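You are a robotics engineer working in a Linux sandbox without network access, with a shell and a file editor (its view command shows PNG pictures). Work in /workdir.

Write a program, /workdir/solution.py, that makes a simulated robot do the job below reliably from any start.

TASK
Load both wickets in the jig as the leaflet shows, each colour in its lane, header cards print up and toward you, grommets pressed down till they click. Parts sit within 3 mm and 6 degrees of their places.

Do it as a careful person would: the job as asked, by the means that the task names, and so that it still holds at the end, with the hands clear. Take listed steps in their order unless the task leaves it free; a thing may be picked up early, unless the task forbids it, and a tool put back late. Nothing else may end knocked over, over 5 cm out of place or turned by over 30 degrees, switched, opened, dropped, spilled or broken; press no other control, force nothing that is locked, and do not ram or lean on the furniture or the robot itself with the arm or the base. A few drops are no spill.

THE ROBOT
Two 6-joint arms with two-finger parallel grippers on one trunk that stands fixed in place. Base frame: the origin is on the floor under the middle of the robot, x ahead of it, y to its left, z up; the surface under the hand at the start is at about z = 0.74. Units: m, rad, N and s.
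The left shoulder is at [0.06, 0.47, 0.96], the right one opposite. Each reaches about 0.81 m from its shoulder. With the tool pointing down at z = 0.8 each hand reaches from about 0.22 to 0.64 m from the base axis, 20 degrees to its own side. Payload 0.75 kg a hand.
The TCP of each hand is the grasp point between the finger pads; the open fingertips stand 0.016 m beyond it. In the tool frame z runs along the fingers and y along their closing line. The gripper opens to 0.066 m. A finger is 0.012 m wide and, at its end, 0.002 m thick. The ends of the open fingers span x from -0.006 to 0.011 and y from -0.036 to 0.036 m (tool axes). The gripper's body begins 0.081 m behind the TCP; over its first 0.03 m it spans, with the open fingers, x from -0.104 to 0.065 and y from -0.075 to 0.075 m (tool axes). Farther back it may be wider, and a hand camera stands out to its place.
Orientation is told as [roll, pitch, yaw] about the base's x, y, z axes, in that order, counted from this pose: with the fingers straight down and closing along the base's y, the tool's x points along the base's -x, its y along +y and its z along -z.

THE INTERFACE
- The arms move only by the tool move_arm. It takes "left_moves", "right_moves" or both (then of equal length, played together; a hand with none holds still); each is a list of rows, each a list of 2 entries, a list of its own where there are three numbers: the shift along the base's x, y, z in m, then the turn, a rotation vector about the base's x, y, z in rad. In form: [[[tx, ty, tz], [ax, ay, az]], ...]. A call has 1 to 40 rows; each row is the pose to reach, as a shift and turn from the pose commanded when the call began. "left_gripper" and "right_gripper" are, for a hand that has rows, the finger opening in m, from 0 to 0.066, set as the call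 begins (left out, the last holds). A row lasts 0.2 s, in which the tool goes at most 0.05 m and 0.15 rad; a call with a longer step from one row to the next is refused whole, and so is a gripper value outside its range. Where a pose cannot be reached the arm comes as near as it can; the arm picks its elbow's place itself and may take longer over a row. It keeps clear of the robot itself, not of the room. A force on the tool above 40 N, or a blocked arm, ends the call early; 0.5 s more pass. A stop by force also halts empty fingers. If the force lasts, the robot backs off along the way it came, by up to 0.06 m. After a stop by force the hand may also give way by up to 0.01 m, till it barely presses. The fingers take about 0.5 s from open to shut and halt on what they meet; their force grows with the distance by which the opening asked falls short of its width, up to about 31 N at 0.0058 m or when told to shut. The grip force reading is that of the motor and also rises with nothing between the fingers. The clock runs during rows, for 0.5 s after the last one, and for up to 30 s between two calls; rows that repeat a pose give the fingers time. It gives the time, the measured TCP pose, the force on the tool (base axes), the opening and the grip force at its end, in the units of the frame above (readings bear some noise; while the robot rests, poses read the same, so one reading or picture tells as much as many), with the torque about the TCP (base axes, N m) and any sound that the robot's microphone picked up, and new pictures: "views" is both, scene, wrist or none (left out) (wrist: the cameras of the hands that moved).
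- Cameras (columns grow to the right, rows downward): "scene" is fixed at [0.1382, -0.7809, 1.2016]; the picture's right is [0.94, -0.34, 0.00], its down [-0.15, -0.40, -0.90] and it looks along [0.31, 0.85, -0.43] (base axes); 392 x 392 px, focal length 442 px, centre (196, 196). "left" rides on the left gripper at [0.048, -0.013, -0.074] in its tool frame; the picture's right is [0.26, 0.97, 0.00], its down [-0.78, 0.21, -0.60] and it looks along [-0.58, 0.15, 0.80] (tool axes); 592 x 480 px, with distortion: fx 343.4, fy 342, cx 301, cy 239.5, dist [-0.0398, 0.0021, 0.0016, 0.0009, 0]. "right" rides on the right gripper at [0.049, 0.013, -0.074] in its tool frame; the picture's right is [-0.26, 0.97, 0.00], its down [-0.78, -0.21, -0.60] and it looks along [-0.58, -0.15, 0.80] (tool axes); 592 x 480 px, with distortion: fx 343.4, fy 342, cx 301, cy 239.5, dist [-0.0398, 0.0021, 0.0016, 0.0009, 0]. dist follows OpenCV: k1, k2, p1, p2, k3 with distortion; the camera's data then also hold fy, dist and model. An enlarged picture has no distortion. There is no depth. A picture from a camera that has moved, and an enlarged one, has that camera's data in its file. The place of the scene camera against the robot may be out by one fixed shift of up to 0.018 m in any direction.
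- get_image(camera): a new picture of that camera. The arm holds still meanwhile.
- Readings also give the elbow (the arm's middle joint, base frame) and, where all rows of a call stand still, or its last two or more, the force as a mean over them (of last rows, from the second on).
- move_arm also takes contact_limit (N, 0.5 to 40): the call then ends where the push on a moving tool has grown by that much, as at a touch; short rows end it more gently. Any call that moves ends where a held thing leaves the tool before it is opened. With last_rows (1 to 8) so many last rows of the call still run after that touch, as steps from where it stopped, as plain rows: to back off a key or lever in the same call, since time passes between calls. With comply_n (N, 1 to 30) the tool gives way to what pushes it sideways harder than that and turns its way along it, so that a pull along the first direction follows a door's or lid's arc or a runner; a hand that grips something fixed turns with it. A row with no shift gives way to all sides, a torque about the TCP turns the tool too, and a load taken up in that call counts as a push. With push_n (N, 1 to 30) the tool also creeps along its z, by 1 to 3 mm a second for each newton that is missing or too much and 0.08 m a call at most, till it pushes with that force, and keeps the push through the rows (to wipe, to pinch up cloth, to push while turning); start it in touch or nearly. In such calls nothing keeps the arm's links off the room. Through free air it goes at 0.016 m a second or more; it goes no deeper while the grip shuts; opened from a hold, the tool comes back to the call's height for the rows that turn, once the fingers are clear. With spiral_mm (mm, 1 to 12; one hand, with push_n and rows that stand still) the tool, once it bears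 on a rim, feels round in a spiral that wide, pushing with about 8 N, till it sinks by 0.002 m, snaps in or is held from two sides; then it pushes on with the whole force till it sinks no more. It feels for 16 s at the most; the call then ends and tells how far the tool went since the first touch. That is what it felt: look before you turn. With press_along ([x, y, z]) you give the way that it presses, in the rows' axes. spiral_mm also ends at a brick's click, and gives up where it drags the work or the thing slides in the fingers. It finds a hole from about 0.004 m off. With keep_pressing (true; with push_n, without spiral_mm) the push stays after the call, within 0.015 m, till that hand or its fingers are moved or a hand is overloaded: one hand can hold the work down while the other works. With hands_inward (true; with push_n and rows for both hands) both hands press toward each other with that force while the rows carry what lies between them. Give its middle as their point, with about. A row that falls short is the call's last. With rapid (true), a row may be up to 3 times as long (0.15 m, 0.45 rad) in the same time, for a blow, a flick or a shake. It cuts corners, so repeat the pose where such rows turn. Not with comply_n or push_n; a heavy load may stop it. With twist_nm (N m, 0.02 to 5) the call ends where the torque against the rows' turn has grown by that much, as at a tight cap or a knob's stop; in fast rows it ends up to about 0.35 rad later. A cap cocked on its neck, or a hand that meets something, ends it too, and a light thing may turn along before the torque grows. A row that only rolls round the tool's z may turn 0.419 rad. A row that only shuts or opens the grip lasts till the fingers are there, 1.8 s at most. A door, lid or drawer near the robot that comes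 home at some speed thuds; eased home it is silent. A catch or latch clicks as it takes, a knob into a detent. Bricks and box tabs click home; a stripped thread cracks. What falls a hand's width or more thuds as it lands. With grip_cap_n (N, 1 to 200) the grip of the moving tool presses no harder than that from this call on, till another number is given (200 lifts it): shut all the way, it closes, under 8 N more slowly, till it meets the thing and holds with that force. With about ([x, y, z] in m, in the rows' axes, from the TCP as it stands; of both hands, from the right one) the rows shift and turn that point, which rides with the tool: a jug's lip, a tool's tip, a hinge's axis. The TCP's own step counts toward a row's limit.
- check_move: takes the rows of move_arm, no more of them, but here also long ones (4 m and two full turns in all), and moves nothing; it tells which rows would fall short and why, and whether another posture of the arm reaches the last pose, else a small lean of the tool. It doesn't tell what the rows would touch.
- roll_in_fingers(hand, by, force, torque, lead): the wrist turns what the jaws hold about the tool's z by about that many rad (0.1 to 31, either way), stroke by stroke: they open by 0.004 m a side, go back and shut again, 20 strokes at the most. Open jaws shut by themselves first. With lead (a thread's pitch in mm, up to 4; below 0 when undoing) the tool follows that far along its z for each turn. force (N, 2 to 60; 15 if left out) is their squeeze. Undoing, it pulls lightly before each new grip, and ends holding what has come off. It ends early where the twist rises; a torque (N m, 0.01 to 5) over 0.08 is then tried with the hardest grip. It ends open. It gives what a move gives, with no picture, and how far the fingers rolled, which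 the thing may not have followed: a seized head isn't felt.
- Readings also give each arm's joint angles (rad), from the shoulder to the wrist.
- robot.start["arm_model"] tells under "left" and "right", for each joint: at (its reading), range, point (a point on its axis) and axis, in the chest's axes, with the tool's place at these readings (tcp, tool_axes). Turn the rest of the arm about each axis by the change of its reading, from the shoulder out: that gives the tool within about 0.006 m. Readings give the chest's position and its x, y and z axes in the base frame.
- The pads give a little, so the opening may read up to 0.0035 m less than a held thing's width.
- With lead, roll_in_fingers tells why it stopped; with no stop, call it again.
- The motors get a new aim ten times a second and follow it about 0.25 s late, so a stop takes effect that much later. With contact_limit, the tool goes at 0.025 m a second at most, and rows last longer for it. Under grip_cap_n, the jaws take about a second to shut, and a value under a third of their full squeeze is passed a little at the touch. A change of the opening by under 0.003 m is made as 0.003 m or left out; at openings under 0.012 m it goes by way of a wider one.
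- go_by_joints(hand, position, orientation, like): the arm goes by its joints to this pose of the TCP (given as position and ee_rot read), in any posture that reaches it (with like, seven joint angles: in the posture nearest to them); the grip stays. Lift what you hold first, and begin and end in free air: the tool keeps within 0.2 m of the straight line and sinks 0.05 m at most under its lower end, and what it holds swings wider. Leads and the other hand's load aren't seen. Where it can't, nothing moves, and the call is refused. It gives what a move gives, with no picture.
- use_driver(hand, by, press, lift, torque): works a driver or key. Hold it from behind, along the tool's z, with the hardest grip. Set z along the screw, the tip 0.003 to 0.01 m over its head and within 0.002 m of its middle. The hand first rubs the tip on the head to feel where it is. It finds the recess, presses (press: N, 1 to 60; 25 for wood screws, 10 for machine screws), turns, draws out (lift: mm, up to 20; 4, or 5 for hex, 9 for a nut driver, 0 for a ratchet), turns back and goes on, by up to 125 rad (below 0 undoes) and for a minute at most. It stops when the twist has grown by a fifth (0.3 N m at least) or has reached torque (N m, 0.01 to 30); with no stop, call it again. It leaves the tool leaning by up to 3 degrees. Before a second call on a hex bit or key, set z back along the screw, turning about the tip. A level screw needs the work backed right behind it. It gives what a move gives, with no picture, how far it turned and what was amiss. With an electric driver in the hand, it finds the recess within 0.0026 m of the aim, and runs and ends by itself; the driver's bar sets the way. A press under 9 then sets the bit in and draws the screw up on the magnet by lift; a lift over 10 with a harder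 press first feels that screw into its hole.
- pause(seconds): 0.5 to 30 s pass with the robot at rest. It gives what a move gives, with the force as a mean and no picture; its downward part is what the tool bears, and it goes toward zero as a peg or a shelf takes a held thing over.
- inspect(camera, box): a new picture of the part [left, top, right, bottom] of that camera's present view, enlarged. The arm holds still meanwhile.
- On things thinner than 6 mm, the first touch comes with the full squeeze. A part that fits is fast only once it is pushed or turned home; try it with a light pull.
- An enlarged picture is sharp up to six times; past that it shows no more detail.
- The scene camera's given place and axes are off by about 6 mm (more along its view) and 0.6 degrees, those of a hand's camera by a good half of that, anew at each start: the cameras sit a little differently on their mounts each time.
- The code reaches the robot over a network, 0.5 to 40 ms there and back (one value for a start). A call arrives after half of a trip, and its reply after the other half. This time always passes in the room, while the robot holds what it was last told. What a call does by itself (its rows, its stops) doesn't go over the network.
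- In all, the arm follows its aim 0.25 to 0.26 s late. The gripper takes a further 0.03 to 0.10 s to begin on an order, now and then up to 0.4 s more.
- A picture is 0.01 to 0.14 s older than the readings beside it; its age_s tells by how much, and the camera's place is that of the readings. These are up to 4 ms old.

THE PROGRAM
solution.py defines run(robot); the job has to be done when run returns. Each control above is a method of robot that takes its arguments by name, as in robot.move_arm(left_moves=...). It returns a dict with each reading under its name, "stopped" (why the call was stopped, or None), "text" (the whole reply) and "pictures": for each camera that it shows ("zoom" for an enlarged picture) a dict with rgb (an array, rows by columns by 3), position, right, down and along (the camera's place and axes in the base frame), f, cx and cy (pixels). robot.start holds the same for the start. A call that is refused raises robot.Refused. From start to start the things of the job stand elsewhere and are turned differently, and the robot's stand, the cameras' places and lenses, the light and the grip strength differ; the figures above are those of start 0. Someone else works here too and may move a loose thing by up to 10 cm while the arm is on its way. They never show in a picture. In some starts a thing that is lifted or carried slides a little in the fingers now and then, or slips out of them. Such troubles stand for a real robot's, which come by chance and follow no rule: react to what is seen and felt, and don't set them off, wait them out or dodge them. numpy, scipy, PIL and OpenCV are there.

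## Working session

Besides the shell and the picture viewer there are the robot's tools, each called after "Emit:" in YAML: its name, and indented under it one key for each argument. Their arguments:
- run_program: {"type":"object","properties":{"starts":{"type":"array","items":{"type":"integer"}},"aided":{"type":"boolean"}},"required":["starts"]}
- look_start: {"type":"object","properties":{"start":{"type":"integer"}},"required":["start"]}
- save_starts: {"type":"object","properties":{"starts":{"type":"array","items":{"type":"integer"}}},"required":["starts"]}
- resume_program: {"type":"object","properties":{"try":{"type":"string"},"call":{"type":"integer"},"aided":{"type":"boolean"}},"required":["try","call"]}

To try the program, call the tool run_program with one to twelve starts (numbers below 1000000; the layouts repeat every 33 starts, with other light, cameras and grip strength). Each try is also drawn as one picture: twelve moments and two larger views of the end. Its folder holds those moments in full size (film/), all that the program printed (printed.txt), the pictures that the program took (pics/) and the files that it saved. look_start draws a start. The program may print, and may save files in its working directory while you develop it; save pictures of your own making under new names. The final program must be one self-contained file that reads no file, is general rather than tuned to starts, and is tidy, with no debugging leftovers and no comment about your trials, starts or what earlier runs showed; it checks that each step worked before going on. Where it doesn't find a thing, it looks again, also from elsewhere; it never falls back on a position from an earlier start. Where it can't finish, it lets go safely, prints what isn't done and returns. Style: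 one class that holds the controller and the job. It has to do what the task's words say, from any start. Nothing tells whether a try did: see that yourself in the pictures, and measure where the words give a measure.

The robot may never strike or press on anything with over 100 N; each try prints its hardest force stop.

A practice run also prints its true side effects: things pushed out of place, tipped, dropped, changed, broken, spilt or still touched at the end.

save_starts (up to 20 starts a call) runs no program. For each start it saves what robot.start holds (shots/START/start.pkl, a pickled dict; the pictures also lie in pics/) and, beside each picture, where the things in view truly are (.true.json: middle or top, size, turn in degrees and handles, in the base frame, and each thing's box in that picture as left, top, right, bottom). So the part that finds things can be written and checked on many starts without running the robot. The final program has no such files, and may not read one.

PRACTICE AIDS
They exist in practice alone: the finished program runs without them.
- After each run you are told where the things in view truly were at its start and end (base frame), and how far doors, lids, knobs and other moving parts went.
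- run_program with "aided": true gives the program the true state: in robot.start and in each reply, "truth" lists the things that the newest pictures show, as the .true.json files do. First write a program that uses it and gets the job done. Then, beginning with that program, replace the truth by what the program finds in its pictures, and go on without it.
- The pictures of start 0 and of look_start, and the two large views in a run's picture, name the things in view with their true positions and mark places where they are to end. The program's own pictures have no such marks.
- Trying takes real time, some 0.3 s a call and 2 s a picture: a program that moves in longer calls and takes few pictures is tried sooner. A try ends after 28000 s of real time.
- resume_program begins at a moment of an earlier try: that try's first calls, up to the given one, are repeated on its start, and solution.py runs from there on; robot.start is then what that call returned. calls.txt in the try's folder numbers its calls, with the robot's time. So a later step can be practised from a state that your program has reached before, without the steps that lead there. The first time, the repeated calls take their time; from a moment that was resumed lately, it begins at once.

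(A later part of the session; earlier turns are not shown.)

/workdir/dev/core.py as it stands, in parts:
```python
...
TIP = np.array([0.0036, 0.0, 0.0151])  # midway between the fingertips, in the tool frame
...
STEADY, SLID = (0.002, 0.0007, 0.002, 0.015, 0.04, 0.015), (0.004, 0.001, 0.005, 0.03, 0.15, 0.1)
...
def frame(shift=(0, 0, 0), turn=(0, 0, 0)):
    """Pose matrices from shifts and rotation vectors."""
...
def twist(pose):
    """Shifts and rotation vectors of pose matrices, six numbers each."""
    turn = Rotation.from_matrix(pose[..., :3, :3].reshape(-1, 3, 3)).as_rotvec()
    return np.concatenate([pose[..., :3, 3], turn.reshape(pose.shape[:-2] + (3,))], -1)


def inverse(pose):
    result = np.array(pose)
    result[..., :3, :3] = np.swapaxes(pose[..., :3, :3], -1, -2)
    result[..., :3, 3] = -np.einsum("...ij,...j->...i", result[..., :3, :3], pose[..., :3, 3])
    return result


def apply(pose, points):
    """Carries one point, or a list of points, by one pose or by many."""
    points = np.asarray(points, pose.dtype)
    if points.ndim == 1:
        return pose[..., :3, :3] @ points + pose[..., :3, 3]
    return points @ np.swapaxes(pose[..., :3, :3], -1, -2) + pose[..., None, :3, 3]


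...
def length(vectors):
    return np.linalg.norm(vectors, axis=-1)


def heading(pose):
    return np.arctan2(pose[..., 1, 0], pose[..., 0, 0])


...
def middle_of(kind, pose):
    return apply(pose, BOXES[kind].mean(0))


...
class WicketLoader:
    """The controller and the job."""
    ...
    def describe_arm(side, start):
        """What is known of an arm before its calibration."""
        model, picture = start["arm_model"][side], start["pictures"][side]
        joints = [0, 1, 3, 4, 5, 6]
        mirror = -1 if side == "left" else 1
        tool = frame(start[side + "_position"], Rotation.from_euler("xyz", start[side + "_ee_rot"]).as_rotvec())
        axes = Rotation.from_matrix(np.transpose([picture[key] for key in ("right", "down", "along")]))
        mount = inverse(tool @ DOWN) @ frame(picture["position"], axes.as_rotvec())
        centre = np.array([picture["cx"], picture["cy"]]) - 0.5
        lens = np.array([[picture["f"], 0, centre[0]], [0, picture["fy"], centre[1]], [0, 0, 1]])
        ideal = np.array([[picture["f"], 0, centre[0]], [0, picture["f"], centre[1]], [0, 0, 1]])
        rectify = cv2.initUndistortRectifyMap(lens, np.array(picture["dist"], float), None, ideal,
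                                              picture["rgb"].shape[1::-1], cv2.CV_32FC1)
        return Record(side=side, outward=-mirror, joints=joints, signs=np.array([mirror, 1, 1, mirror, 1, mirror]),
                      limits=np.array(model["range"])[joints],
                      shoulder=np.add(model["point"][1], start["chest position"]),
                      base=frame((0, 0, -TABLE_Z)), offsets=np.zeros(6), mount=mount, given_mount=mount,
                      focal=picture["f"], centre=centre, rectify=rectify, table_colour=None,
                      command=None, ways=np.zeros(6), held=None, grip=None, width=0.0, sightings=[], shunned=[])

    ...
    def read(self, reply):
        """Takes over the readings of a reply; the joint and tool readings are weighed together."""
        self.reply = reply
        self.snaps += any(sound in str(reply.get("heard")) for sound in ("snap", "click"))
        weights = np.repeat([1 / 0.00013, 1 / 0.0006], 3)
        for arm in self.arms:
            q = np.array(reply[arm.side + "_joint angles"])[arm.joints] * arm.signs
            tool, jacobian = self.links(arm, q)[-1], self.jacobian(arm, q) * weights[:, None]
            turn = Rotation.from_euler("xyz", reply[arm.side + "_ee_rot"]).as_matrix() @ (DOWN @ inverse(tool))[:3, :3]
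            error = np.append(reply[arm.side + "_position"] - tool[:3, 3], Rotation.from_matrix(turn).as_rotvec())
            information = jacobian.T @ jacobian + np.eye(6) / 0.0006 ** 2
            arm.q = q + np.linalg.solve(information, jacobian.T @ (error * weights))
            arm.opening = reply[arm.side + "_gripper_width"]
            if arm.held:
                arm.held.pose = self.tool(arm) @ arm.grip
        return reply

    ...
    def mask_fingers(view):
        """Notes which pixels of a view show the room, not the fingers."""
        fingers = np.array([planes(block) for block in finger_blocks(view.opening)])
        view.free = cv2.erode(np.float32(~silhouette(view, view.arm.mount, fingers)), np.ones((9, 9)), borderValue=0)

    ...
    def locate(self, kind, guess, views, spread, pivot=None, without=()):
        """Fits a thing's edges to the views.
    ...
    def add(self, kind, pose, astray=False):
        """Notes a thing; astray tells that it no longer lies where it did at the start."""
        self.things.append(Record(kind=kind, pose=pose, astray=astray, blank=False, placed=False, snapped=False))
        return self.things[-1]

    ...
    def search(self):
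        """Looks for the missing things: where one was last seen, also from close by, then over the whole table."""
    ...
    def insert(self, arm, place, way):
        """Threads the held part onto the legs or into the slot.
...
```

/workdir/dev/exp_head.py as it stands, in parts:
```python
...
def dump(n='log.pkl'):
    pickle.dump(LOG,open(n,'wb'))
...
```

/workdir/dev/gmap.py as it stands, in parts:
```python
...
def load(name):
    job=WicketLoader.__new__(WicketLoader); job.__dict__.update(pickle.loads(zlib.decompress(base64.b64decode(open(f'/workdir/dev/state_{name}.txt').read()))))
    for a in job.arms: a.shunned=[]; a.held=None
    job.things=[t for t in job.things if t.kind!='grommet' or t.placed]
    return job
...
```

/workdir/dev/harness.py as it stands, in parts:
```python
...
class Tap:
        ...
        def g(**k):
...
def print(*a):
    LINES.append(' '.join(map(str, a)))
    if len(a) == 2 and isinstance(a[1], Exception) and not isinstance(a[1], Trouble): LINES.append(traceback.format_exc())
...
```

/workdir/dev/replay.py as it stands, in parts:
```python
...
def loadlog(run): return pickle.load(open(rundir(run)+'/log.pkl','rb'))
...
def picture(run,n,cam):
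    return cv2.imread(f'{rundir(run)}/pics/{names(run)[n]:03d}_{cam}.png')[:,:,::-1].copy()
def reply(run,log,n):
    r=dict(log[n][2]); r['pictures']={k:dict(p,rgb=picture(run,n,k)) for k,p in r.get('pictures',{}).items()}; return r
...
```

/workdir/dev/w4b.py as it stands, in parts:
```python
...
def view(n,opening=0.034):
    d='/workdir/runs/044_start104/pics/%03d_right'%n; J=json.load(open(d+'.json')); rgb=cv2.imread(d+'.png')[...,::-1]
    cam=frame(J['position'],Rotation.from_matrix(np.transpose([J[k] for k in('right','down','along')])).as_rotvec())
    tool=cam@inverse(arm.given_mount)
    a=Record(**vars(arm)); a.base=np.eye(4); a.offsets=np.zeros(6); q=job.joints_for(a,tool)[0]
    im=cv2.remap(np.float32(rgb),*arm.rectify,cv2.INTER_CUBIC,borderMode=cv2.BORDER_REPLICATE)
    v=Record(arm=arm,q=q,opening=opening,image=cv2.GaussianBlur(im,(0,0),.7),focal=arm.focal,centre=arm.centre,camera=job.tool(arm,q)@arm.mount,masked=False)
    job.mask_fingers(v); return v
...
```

```bash
cd /workdir && cat dev/lseq.py | head -30; python - <<'E'
import pickle,numpy as np,sys
sys.path.insert(0,'dev')
from core import twist,inverse
D=pickle.load(open('runs/060_start134/log.pkl','rb'))
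for i,f in enumerate(D['fits']):
    n=f['views'][-1][0]
    if 134<n<217: print(i,n,f['kind'],round(f['support'],2),(f['pose'][:3,3]*1e3).round(1),np.degrees(twist(f['pose'])[3:]).round(1))
for n,l in enumerate(D['log'][:217]):
    if n>134 and l[2].get('pictures'):
        print(n,[(t['centre'],t['yaw'],t['tilt']) for t in l[2].get('truth') or [] if 'wicket' in t['name'] and t['centre'][1]<0.1])
E
W=4 S=0.6 python dev/lseq.py 060_start134 145-216
```

```text
import sys; sys.path.insert(0,'/workdir/dev')
from replay import *
ims=[];W=int(os.environ.get('W',6)); s=float(os.environ.get('S',.36))
for a in sys.argv[1:]:
    if '_' in a: run=a; continue
    N=names(run); lo,hi=map(int,a.split('-')) if '-' in a else (int(a),int(a))
    for n in [n for n in N if lo<=n<=hi]:
        cam=list(loadlog(run)['log'][n][2]['pictures'])[0]
        im=cv2.resize(picture(run,n,cam)[...,::-1],(int(592*s),int(480*s)),interpolation=cv2.INTER_AREA); cv2.putText(im,'%s:%d%s'%(run[-2:],n,cam[0]),(2,14),0,.5,(0,255,255),1); ims.append(im)
while len(ims)%W: ims.append(0*ims[0])
cv2.imwrite('/workdir/dev/t.png',np.vstack([np.hstack(ims[i:i+W]) for i in range(0,len(ims),W)])); print(len(ims))
81 139 wicket 0.88 [  13.6 -142.3    5.2] [  0.2  -0.2 -13.8]
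82 140 wicket 0.86 [  13.6 -142.2    5.2] [  0.2  -0.1 -13.8]
83 149 wicket 0.75 [  12.4 -142.9   37. ] [  0.8  -0.6 -13.7]
84 149 wicket 0.75 [  10.5 -143.7   26. ] [ -0.5   1.5 -14.3]
85 149 wicket 0.75 [  12.2 -143.1   37.2] [  0.5  -0.3 -13.9]
86 149 wicket 0.72 [  11.1 -143.5   25. ] [ -0.3   0.9 -14.1]
87 149 wicket 0.72 [  12.9 -142.5   22.2] [  0.7  -0.4 -13.4]
88 149 wicket 0.72 [  10.6 -143.7   25.8] [ -0.5   1.4 -14.2]
89 153 wicket 0.86 [ 14.4 -37.3  41.5] [ 3.5 -4.   1.5]
90 153 wicket 0.84 [ 14.7 -37.1  41.1] [ 4.2 -4.8  2. ]
91 153 wicket 0.61 [ 12.4 -39.7  36.6] [ 0.7 -1.7  1. ]
92 153 jig 0.94 [-0.   0.1  0.2] [ 0.  -0.   0.1]
93 175 wicket 0.96 [ -1.8 -52.8  20. ] [-1.2  1.6  0.2]
94 175 wicket 0.89 [ -2.5 -53.3  19.6] [-2.   2.9  0.1]
95 175 wicket 0.92 [ -0.8 -52.   20.3] [-0.2  0.6  0.7]
96 216 wicket 0.3 [  5.1 -54.5   8.2] [ -6.2 -18.1  -2.9]
139 [([0.493, -0.043, 0.786], -104.0, 0)]
140 [([0.493, -0.043, 0.786], -104.0, 0)]
149 [([0.491, -0.044, 0.818], -104.0, 0)]
153 [([0.49, 0.059, 0.828], -90.0, 1)]
175 [([0.478, 0.047, 0.808], -91.0, 4)]
214 [([0.479, 0.031, 0.787], -88.0, 54)]
216 [([0.479, 0.031, 0.787], -88.0, 54)]
8
```

View /workdir/dev/t.png

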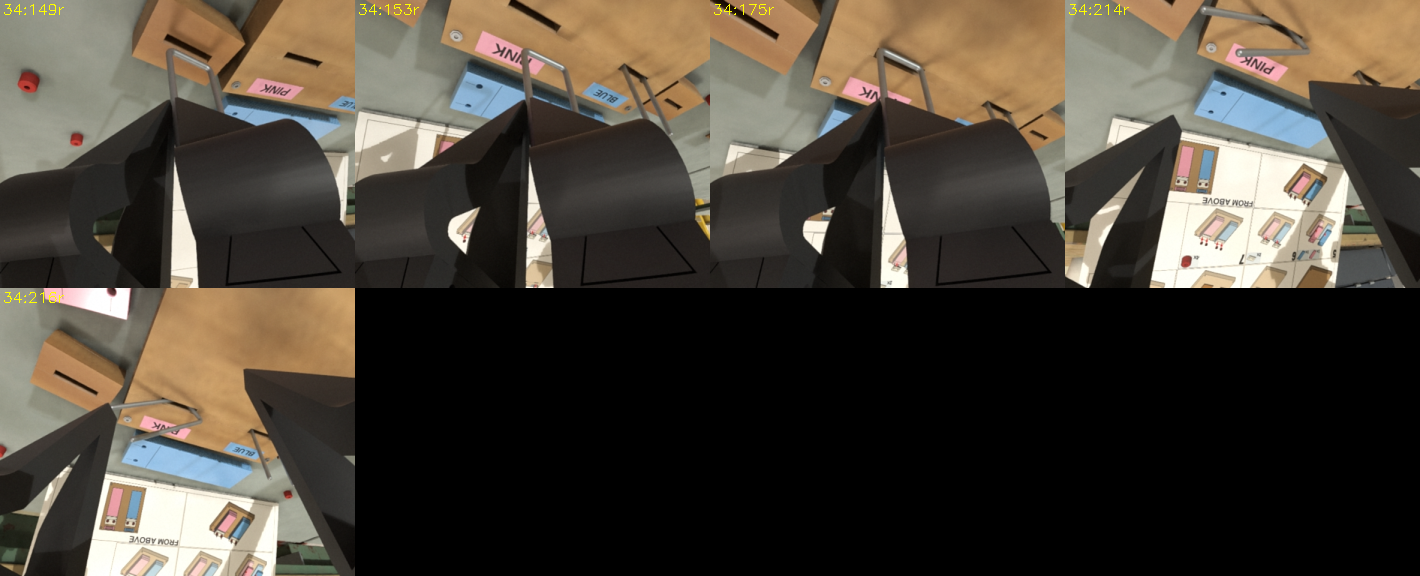

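```bash
cd /workdir && cat > dev/wstat2.py <<'E'
import sys; sys.path.insert(0,'/workdir/dev')
import glob,os,pickle,numpy as np,re
from core import twist, inverse, middle_of, length
kind=sys.argv[2]; key={'wicket':'wicket','header':'header','backing':'backing','blue':'blue bag','pink':'pink bag'}[kind]; m=3 if kind=='wicket' else 2
rows=[]
for d in sorted(glob.glob('/workdir/runs/0[3-9]*')):
    run=os.path.basename(d)
    if run<sys.argv[1] or not os.path.exists(d+'/log.pkl'): continue
    D=pickle.load(open(d+'/log.pkl','rb')); F=D['fits'] or []; log=D['log']
    if not D.get('extra') and not F: continue
    J=[t for l in log for t in l[2].get('truth') or [] if t['name'].endswith('jig')]
    thr={int(re.search(r'\[(\d+)\]',l)[1])+1 for l in open(d+'/dev.txt') if ' thread x' in l}
    slot=None; seen=set()
    for i in range(len(F)-m):
        T=F[i:i+m]; n=T[0]['views'][-1][0]
        if all(f['kind']==kind and len(f['views'])==1 and f['views'][0][0]==n and np.allclose(f['guess'],T[0]['guess']) for f in T) and n not in seen and n<len(log):
            seen.add(n)
            if slot is None:
                side=T[0]['views'][0][1]; r=log[n][2]; p=np.array(r['pictures'][side]['position'])-T[0]['views'][0][2][:3,3]
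                slot=np.array([0.48 if p[0]<0.505 else 0.53, round(p[1]/0.05)*0.05,0.74])
            c=slot+middle_of(kind,T[0]['guess']); W=[t for t in log[n][2].get('truth') or [] if key in t['name']]
            if not W: continue
            t=min(W,key=lambda t:length(c-t['centre']))
            if length(c-t['centre'])>0.03: continue
            e=lambda P:(slot+middle_of(kind,P)-t['centre'])*1e3
            rows.append((run,n,n in thr,length(e(T[0]['guess'])),[f['support'] for f in T],[length(e(f['pose'])) for f in T],e(T[0]['guess'])))
pickle.dump(rows,open('/tmp/rows_%s.pkl'%kind,'wb'))
print(len(rows))
for r in rows:
    if max(r[5])>5 and (min(r[5])<max(r[5])-3) or r[3]>5: print(r[0],r[1],'T' if r[2] else '-','guess',r[6].round(),'s',np.round(r[4],2),'err',np.round(r[5]))
E
python dev/wstat2.py 035 wicket | cut -c1-120 | head -70
```

```text
285
047_start56 241 - guess [ 2.  2. 29.] s [0.75 0.9  0.75] err [26.  3. 29.]
047_start62 141 - guess [ 0.  0. 17.] s [0.82 0.94 0.71] err [10.  0. 16.]
050_start60 138 - guess [ 3.  3. -6.] s [0.86 0.86 0.85] err [7. 7. 7.]
050_start60 156 T guess [ 3.  2. -6.] s [0.96 0.93 0.93] err [7. 7. 7.]
054_start60 68 T guess [ 3.  2. -7.] s [0.96 0.98 0.98] err [7. 7. 7.]
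057_start79 90 - guess [ 0. -0.  1.] s [0.86 0.89 0.88] err [ 1. 10.  1.]
057_start79 93 - guess [  0.  -0. -12.] s [0.72 0.93 0.73] err [12.  0. 12.]
058_start120 146 - guess [6. 5. 7.] s [0.76 0.71 0.56] err [ 4. 11.  9.]
060_start134 149 - guess [ 1.  0. -0.] s [0.75 0.75 0.75] err [ 1. 11.  1.]
060_start134 153 - guess [  0.   0. -12.] s [0.86 0.84 0.61] err [ 6.  6. 11.]
060_start134 175 T guess [ 2.  1. -7.] s [0.96 0.89 0.92] err [7. 8. 7.]
```

```bash
cd /workdir && cat > dev/wstat3.py <<'E'
import sys; sys.path.insert(0,'/workdir/dev')
import glob,os,pickle,numpy as np,re
from core import twist, inverse, middle_of, length, apply, heading
kind='wicket'; out=[]
for d in sorted(glob.glob('/workdir/runs/0[3-9]*')):
    run=os.path.basename(d)
    if run<sys.argv[1] or not os.path.exists(d+'/log.pkl'): continue
    D=pickle.load(open(d+'/log.pkl','rb')); F=D['fits'] or []; log=D['log']; L=open(d+'/dev.txt').read().split('\n')
    for k,l in enumerate(L):
        m=re.search(r'\[(\d+)\] PICK wick (\w) c([\d.]+) y(-?\d+) l(-?\d+) at\((-?\d+),(-?\d+),(-?\d+)\)$',l)
        if not m: continue
        R=[x for x in L[k+1:] if '#' not in x]; th=[]
        for x in R:
            if ' thread x' in x: th.append(int(re.search(r'\[(\d+)\]',x)[1]))
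            elif 'PICK' in x or 'DROP' in x or 'Trouble' in x or 'seated' in x: break
        if not th: continue
        a=int(m[1]); G={}
        for f in F:
            n=f['views'][-1][0]
            if f['kind']==kind and a<n<=th[0]+1 and len(f['views'])==1: G.setdefault(n,[]).append(f)
        G=[(n,g) for n,g in G.items() if len(g)>=3]
        if len(G)!=3: continue
        def err(n,f,P):
            side=f['views'][0][1]; r=log[n][2]; p=np.array(r['pictures'][side]['position'])-f['views'][0][2][:3,3]
            slot=np.array([0.48 if p[0]<0.505 else 0.53, round(p[1]/0.05)*0.05,0.74]); c=slot+middle_of(kind,P)
            W=[t for t in r.get('truth') or [] if 'wicket' in t['name']]
            if not W: return np.full(4,np.nan)
            t=min(W,key=lambda t:length(c-t['centre']))
            return np.append((c-t['centre'])*1e3,(np.degrees(heading(P))-t['yaw']-90+90)%180-90)
        out.append((abs(int(m[7]))>5,len(th),run,[err(n,g[0],g[0]['guess']) for n,g in G],[[err(n,f,f['pose']) for f in g[:3]] for n,g in G],[[f['support'] for f in g[:3]] for n,g in G]))
for leg in (False,True):
    for first in (True,False):
        S=[o for o in out if o[0]==leg and (o[1]==1)==first]
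        if not S: continue
        E=np.array([o[3] for o in S]); print('leg',leg,'first-try',first,len(S))
        for j,name in enumerate(('grasp','after pick check','after aim check')): print('   ',name,'mean',np.nanmean(E[:,j],0).round(1),'median abs',np.nanmedian(abs(E[:,j]),0).round(1),'p90',np.nanpercentile(abs(E[:,j]),90,axis=0).round(1))
for o in out:
    if o[0] and o[1]>1: print(o[2],o[1],*[np.round(e).astype(int) if np.isfinite(e).all() else '-' for e in o[3]],np.round(o[5][1],2))
E
python dev/wstat3.py 035
```

```text
leg False first-try True 40
    grasp mean [ 0.1 -0.1 -0.1 -1.3] median abs [0.4 0.4 0.4 0.3] p90 [0.9 1.2 1.2 1.9]
    after pick check mean [-0.  -0.  -0.4  0.2] median abs [0.3 0.3 0.4 0.2] p90 [0.5 0.5 1.2 1. ]
    after aim check mean [-0.4  0.   0.1  0.2] median abs [0.5 0.4 0.4 0.1] p90 [1.  0.6 0.9 1. ]
leg False first-try False 3
    grasp mean [ 0.9 -0.3  0.4  0.2] median abs [1.  0.3 0.3 0.2] p90 [1.1 0.7 0.7 0.7]
    after pick check mean [-0.8  0.2  1.7  4.1] median abs [0.9 0.2 1.7 3.1] p90 [1.3 0.6 2.1 5.5]
    after aim check mean [-0.1 -0.3  0.7  3.4] median abs [1.1 0.1 1.2 2.8] p90 [1.3 0.5 1.6 4.6]
leg True first-try True 14
    grasp mean [ 0.2  0.3 -0.1 -4.6] median abs [0.5 0.5 0.3 0.5] p90 [ 1.1  1.4  0.9 15. ]
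    after pick check mean [ 0.8  0.1 -1.7  0.2] median abs [0.9 0.6 0.8 0.7] p90 [1.5 1.1 4.7 1.7]
    after aim check mean [ 0.6  0.5 -2.1  0.3] median abs [0.8 0.3 1.6 0.3] p90 [1.6 1.5 4.9 1. ]
leg True first-try False 13
    grasp mean [ 1.1  0.9  0.1 -0.3] median abs [0.7 1.  0.5 1. ] p90 [2.4 1.8 1.6 1.9]
    after pick check mean [ 1.3  0.6 -1.   0.1] median abs [1.4 0.4 1.3 1. ] p90 [2.  1.2 3.1 2.1]
    after aim check mean [ 1.1  0.7 -2.   1.3] median abs [1.4 0.9 2.5 1.9] p90 [1.9 1.7 4.1 2.1]
047_start45 3 [ 3  2 -1  1] [ 1  3 -3  2] [ 1  2 -3  2] [0.83 0.83 0.83]
050_start49 2 [ 0 -1  0  0] [ 0  0 -1  0] [ 1  1 -4  3] [0.81 0.84 0.82]
050_start64 2 [ 0 -1 -1  0] [ 1  0 -1  0] [ 0  0 -1  0] [0.87 0.89 0.88]
054_start60 2 [ 1  2 -1  1] [ 1  1 -3  2] [ 1  1 -4  2] [0.81 0.81 0.82]
057_start67 2 [0 0 0 0] [ 2  1 -2  2] [ 2  0 -1  2] [0.93 0.93 0.94]
057_start73 2 [ 2  1 -1  2] [ 2  1 -1  2] [ 1  0 -1  2] [0.86 0.83 0.85]
057_start79 2 [ 0  0  0 -1] [ 1  0 -1 -1] [ 1 -1 -2  0] [0.85 0.82 0.87]
057_start82 2 [ 1  1 -2  2] [ 1  1 -3  1] [ 1  1 -4  1] [0.87 0.87 0.87]
057_start93 2 [1 0 0 0] [1 0 0 0] [ 1  1 -3  2] [0.77 0.84 0.8 ]
058_start116 3 [ 1  0  0 -1] [ 1  0 -2  1] [ 1  1 -2  2] [0.84 0.86 0.83]
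058_start117 2 [0 0 0 1] [0 0 0 1] [ 2  2 -2  1] [0.79 0.82 0.8 ]
058_start120 10 [  6   5   7 -10] [  3   0   3 -10] [-2  0  4 -1] [0.72 0.91 0.91]
058_start122 2 [1 2 0 1] [2 1 0 1] [ 2  2 -2  1] [0.83 0.87 0.81]
```

```bash
cd /workdir && cat dev/replay.py | head -70; nproc
```

```text
import pickle, glob, sys, cv2, numpy as np
sys.path.insert(0,'/workdir/dev')
from util import mont
def rundir(run): return glob.glob(f'/workdir/runs/{run}')[0]
import functools, os
@functools.cache
def loadlog(run): return pickle.load(open(rundir(run)+'/log.pkl','rb'))
@functools.cache
def names(run):
    files=sorted({int(os.path.basename(f).split('_')[0]) for f in glob.glob(rundir(run)+'/pics/*.png')})
    ns=[i for i,l in enumerate(loadlog(run)['log']) if l[2].get('pictures')]
    assert len(ns)==len(files),(len(ns),len(files))
    return dict(zip(ns,files))
def picture(run,n,cam):
    return cv2.imread(f'{rundir(run)}/pics/{names(run)[n]:03d}_{cam}.png')[:,:,::-1].copy()
def reply(run,log,n):
    r=dict(log[n][2]); r['pictures']={k:dict(p,rgb=picture(run,n,k)) for k,p in r.get('pictures',{}).items()}; return r
class End(BaseException): pass
class Fake:
    offline=True
    class Refused(Exception): pass
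    def __init__(s,run,stop=None):
        s.run=run; s.log=loadlog(run)['log']; s.i=0; s.start=reply(run,s.log,0); s.stop=stop or len(s.log)-1
    def __getattr__(s,name):
        def g(**k):
            s.i+=1
            if s.i>s.stop or s.log[s.i][0]!=name: raise End(f'end at {s.i} {name}')
            if 'refused' in s.log[s.i][2]: raise s.Refused(s.log[s.i][2]['refused'])
            return reply(s.run,s.log,s.i)
        return g
def module(exp=None,src=None):
    import types
    m=types.ModuleType('sol')
    s=open(src).read() if src else open('/workdir/dev/core.py').read()+open('/workdir/dev/harness.py').read()+(open(f'/workdir/dev/{exp}.py').read() if exp else '')
    open('/tmp/sol.py','w').write(s)
    exec(compile(s,'/tmp/sol.py','exec'),m.__dict__); return m
def showfits(m,run,idx,cols=3,size=None,crop=None,fn='/workdir/dev/t.png',guess=False):
    D=loadlog(run); st=reply(run,D['log'],0); arms={s:m.WicketLoader.describe_arm(s,st) for s in m.SIDES}; ims=[];lab=[]
    for i in idx:
        f=D['fits'][i]
        for n,side,cam,focal,centre in f['views'][-2:]:
            im=cv2.remap(picture(run,n,side),*arms[side].rectify,cv2.INTER_CUBIC); v=m.Record(camera=cam,focal=focal,centre=centre)
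            z=1
            if crop:
                c=m.project(v,m.apply(m.inverse(cam)@f['pose'],crop[1] if len(crop)>1 else m.BOXES[f['kind']].mean(0))); z=400/crop[0]
                M=np.array([[z,0,200-z*c[0]],[0,z,200-z*c[1]]]); im=cv2.warpAffine(im,M,(400,400),flags=cv2.INTER_CUBIC); v.focal=focal*z; v.centre=centre*z+M[:,2]
            if guess: m.draw(v,f['kind'],f['guess'],im=im,col=(255,255,0))
            ims.append(m.draw(v,f['kind'],f['pose'],im=im)); lab.append('#%d [%d] %s %.2f'%(i,n,f['kind'],f['support']))
    mont(ims,cols,fn=fn,size=size,labels=lab)
2
```

```bash
cd /workdir && cat > dev/wset.py <<'E'
"""collect in-hand check sequences (pick view, aim view) with truth"""
import sys; sys.path.insert(0,'/workdir/dev')
from replay import *
import re
from core import *
S=[]
for d in sorted(glob.glob('/workdir/runs/0[3-9]*')):
    run=os.path.basename(d)
    if run<'035' or not os.path.exists(d+'/log.pkl'): continue
    D=loadlog(run); F=D['fits'] or []; log=D['log']; L=open(d+'/dev.txt').read().split('\n')
    if not log[0][2].get('arm_model') or len(log[0][2].get('pictures',{}))<3: continue
    for k,l in enumerate(L):
        m=re.search(r'\[(\d+)\] PICK wick (\w) c([\d.]+) y(-?\d+) l(-?\d+) at\((-?\d+),(-?\d+),(-?\d+)\)$',l)
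        if not m: continue
        th=[]
        for x in [x for x in L[k+1:] if '#' not in x]:
            if ' thread x' in x: th.append(int(re.search(r'\[(\d+)\]',x)[1]))
            elif 'PICK' in x or 'DROP' in x or 'Trouble' in x or 'seated' in x: break
        if not th: continue
        a=int(m[1]); G={}
        for f in F:
            n=f['views'][-1][0]
            if f['kind']=='wicket' and a<n<=th[0] and len(f['views'])==1: G.setdefault(n,[]).append(f)
        G=[(n,g) for n,g in G.items() if len(g)>=3]
        if len(G)!=2: continue
        V=[]
        for n,g in G:
            _,side,cam,focal,centre=g[0]['views'][0]; r=log[n][2]; p=np.array(r['pictures'][side]['position'])-cam[:3,3]
            slot=np.array([0.48 if p[0]<0.505 else 0.53, round(p[1]/0.05)*0.05,0.74]); c=slot+middle_of('wicket',g[0]['guess'])
            W=[t for t in r.get('truth') or [] if 'wicket' in t['name']]
            if not W: break
            t=min(W,key=lambda t:length(c-t['centre'])); arm=WicketLoader.describe_arm(side,reply(run,log,0))
            im=cv2.remap(picture(run,n,side),*arm.rectify,cv2.INTER_CUBIC,borderMode=cv2.BORDER_REPLICATE)
            V.append(dict(n=n,image=im,camera=cam,focal=focal,centre=centre,mount=arm.mount,opening=r[side+'_gripper_width'],true=np.array(t['centre'])-slot,yaw=t['yaw'],tilt=t['tilt'],guess=g[0]['guess']))
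        if len(V)==2: S.append(dict(run=run,leg=abs(int(m[7]))>5,tries=len(th),views=V))
    loadlog.cache_clear()
pickle.dump(S,open('/tmp/wset.pkl','wb')); print(len(S),sum(s['leg'] for s in S))
E
python dev/wset.py
cat > dev/weval.py <<'E'
import sys; sys.path.insert(0,'/workdir/dev')
import pickle, numpy as np, cv2
from core import *
S=pickle.load(open('/tmp/wset.pkl','rb'))
job=WicketLoader.__new__(WicketLoader); job.random=np.random.default_rng(0); job.things=[]
def view_of(v):
    arm=Record(mount=v['mount'],held=True,table_colour=None)
    w=Record(arm=arm,opening=v['opening'],image=cv2.GaussianBlur(np.float32(v['image']),(0,0),0.7),focal=v['focal'],centre=v['centre'],camera=v['camera'],masked=False); job.mask_fingers(w); return w
def rule(pose,view,firm,margin):
    tool=view.camera@inverse(view.arm.mount); note=''
    for _ in range(3):
        pinch=pose@frame((0,0,apply(inverse(pose)@tool,TIP)[2]))
        fits=[job.locate('wicket',pose,[view],*slip) for slip in ((firm,pinch),(STEADY,tool@frame(TIP)),(SLID,tool@frame(TIP)))]
        k=int(np.argmax([f.support+margin*(f is fits[0]) for f in fits])); last,pose=pose,fits[k].pose; slip=twist(inverse(last)@pose)
        if k: note+=' %d:%s'%(k,np.round([f.support for f in fits],2))
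        if k==0 or length(slip[:3])<0.005 and length(slip[3:])<0.07: break
    return pose,fits[k].support,note
firm=eval(sys.argv[1]); margin=float(sys.argv[2]); E={True:[],False:[]}
for s in S:
    if not s['leg'] and len(E[False])>=int(sys.argv[3]): continue
    pose=s['views'][0]['guess']; cam=s['views'][0]['camera']; notes=''
    for v in s['views']:
        pose=v['camera']@inverse(cam)@pose; cam=v['camera']; pose,sup,note=rule(pose,view_of(v),firm,margin); notes+=note+' |'
    e=np.append((middle_of('wicket',pose)-v['true'])*1e3,[(np.degrees(heading(pose))-v['yaw']-90+90)%180-90,sup]); E[s['leg']].append(e)
    if len(notes)>4 or length(e[:3])>3: print(s['run'],s['leg'],e.round(1),notes)
for k,e in E.items():
    e=np.array(e); 
    if len(e): print('leg',k,len(e),'mean',e.mean(0).round(2),'med',np.median(abs(e),0).round(1),'p90',np.percentile(abs(e),90,axis=0).round(1))
E
python dev/weval.py "(0.0005,0.0005,0.0002,0.012,0.025,0.12)" 0.06 25
```

```text
65 25
047_start45 True [ 0.8  2.9 -2.3  1.8  0.8]  | |
047_start62 False [ 0.1 -0.2 -0.7  2.3  0.8]  1:[0.66 0.88 0.88] | |
050_start53 False [-0.8 -0.2  1.7  2.2  0.9]  2:[0.81 0.81 0.88] | |
050_start58 False [ 0.3 -0.2  0.5  1.7  0.9]  | 2:[0.82 0.86 0.89] |
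050_start60 False [ 0.4 -0.1 -0.8  1.2  0.8]  1:[0.84 0.91 0.89] | |
057_start67 False [ 0.3 -0.2 -2.6  2.2  0.8]  1:[0.88 0.98 0.95] | |
057_start76 False [ 0.6 -0.9  0.4  0.6  0.9]  | 2:[0.8  0.9  0.91] |
058_start120 True [-1.6 -1.4 11.6 -2.   0.9]  2:[0.55 0.65 0.69] 2:[0.84 0.71 0.92] | |
leg True 25 mean [0.53 0.2  0.08 0.25 0.83] med [0.8 0.5 0.5 0.8 0.8] p90 [1.4 1.1 1.7 1.6 0.9]
leg False 25 mean [ 0.1  -0.09  0.04  0.81  0.88] med [0.3 0.2 0.5 0.7 0.9] p90 [0.6 0.5 0.9 2.  0.9]
```

```bash
cd /workdir && ls runs/059_start134/pics | sed -n '1,6p;300,304p'; ls runs/059_start134/film; cat runs/059_start134/pics/150_*.json | head -c 600; echo; grep -n go_by runs/059_start134/calls.txt | tr '\n' ';'
```

```text
000_left.json
000_left.png
000_right.json
000_right.png
000_scene.json
000_scene.png
1241_right.png
1243_right.json
1243_right.png
1245_right.json
1245_right.png
00_0s.png
01_48s.png
02_99s.png
03_237s.png
04_367s.png
05_561s.png
06_773s.png
07_958s.png
08_1179s.png
09_1619s.png
10_1996s.png
11_2354s.png

1:1 0.8 s go_by_joints;2:2 1.5 s go_by_joints;296:296 463.1 s go_by_joints;682:682 1075.2 s go_by_joints;716:716 1136.2 s go_by_joints;752:752 1202.6 s go_by_joints;763:763 1222.4 s go_by_joints;772:772 1238.6 s go_by_joints;cat: 'runs/059_start134/pics/150_*.json': No such file or directory
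```

```bash
cd /workdir && cat > dev/useq.py <<'E'
"""montage of an unlogged run's pictures by file number"""
import sys,glob,os,cv2,numpy as np
run=sys.argv[1]; lo,hi=map(int,sys.argv[2].split('-')); W=int(os.environ.get('W',6)); s=float(os.environ.get('S',.36)); ims=[]
F=sorted((int(os.path.basename(f).split('_')[0]),f) for f in glob.glob(f'/workdir/runs/{run}/pics/*.png'))
for n,f in F:
    if lo<=n<=hi:
        im=cv2.resize(cv2.imread(f),(int(592*s),int(480*s)),interpolation=cv2.INTER_AREA); cv2.putText(im,os.path.basename(f)[:-4],(2,14),0,.5,(0,255,255),1); ims.append(im)
print(len(ims),[n for n,f in F if lo<=n<=hi])
while len(ims)%W: ims.append(0*ims[0])
cv2.imwrite('/workdir/dev/t.png',np.vstack([np.hstack(ims[i:i+W]) for i in range(0,len(ims),W)]))
E
python dev/useq.py 059_start134 660-830
```

```text
34 [661, 665, 679, 690, 692, 696, 697, 707, 709, 720, 724, 725, 736, 744, 746, 748, 750, 752, 754, 758, 761, 771, 779, 781, 783, 785, 787, 789, 792, 793, 802, 805, 817, 828]
```

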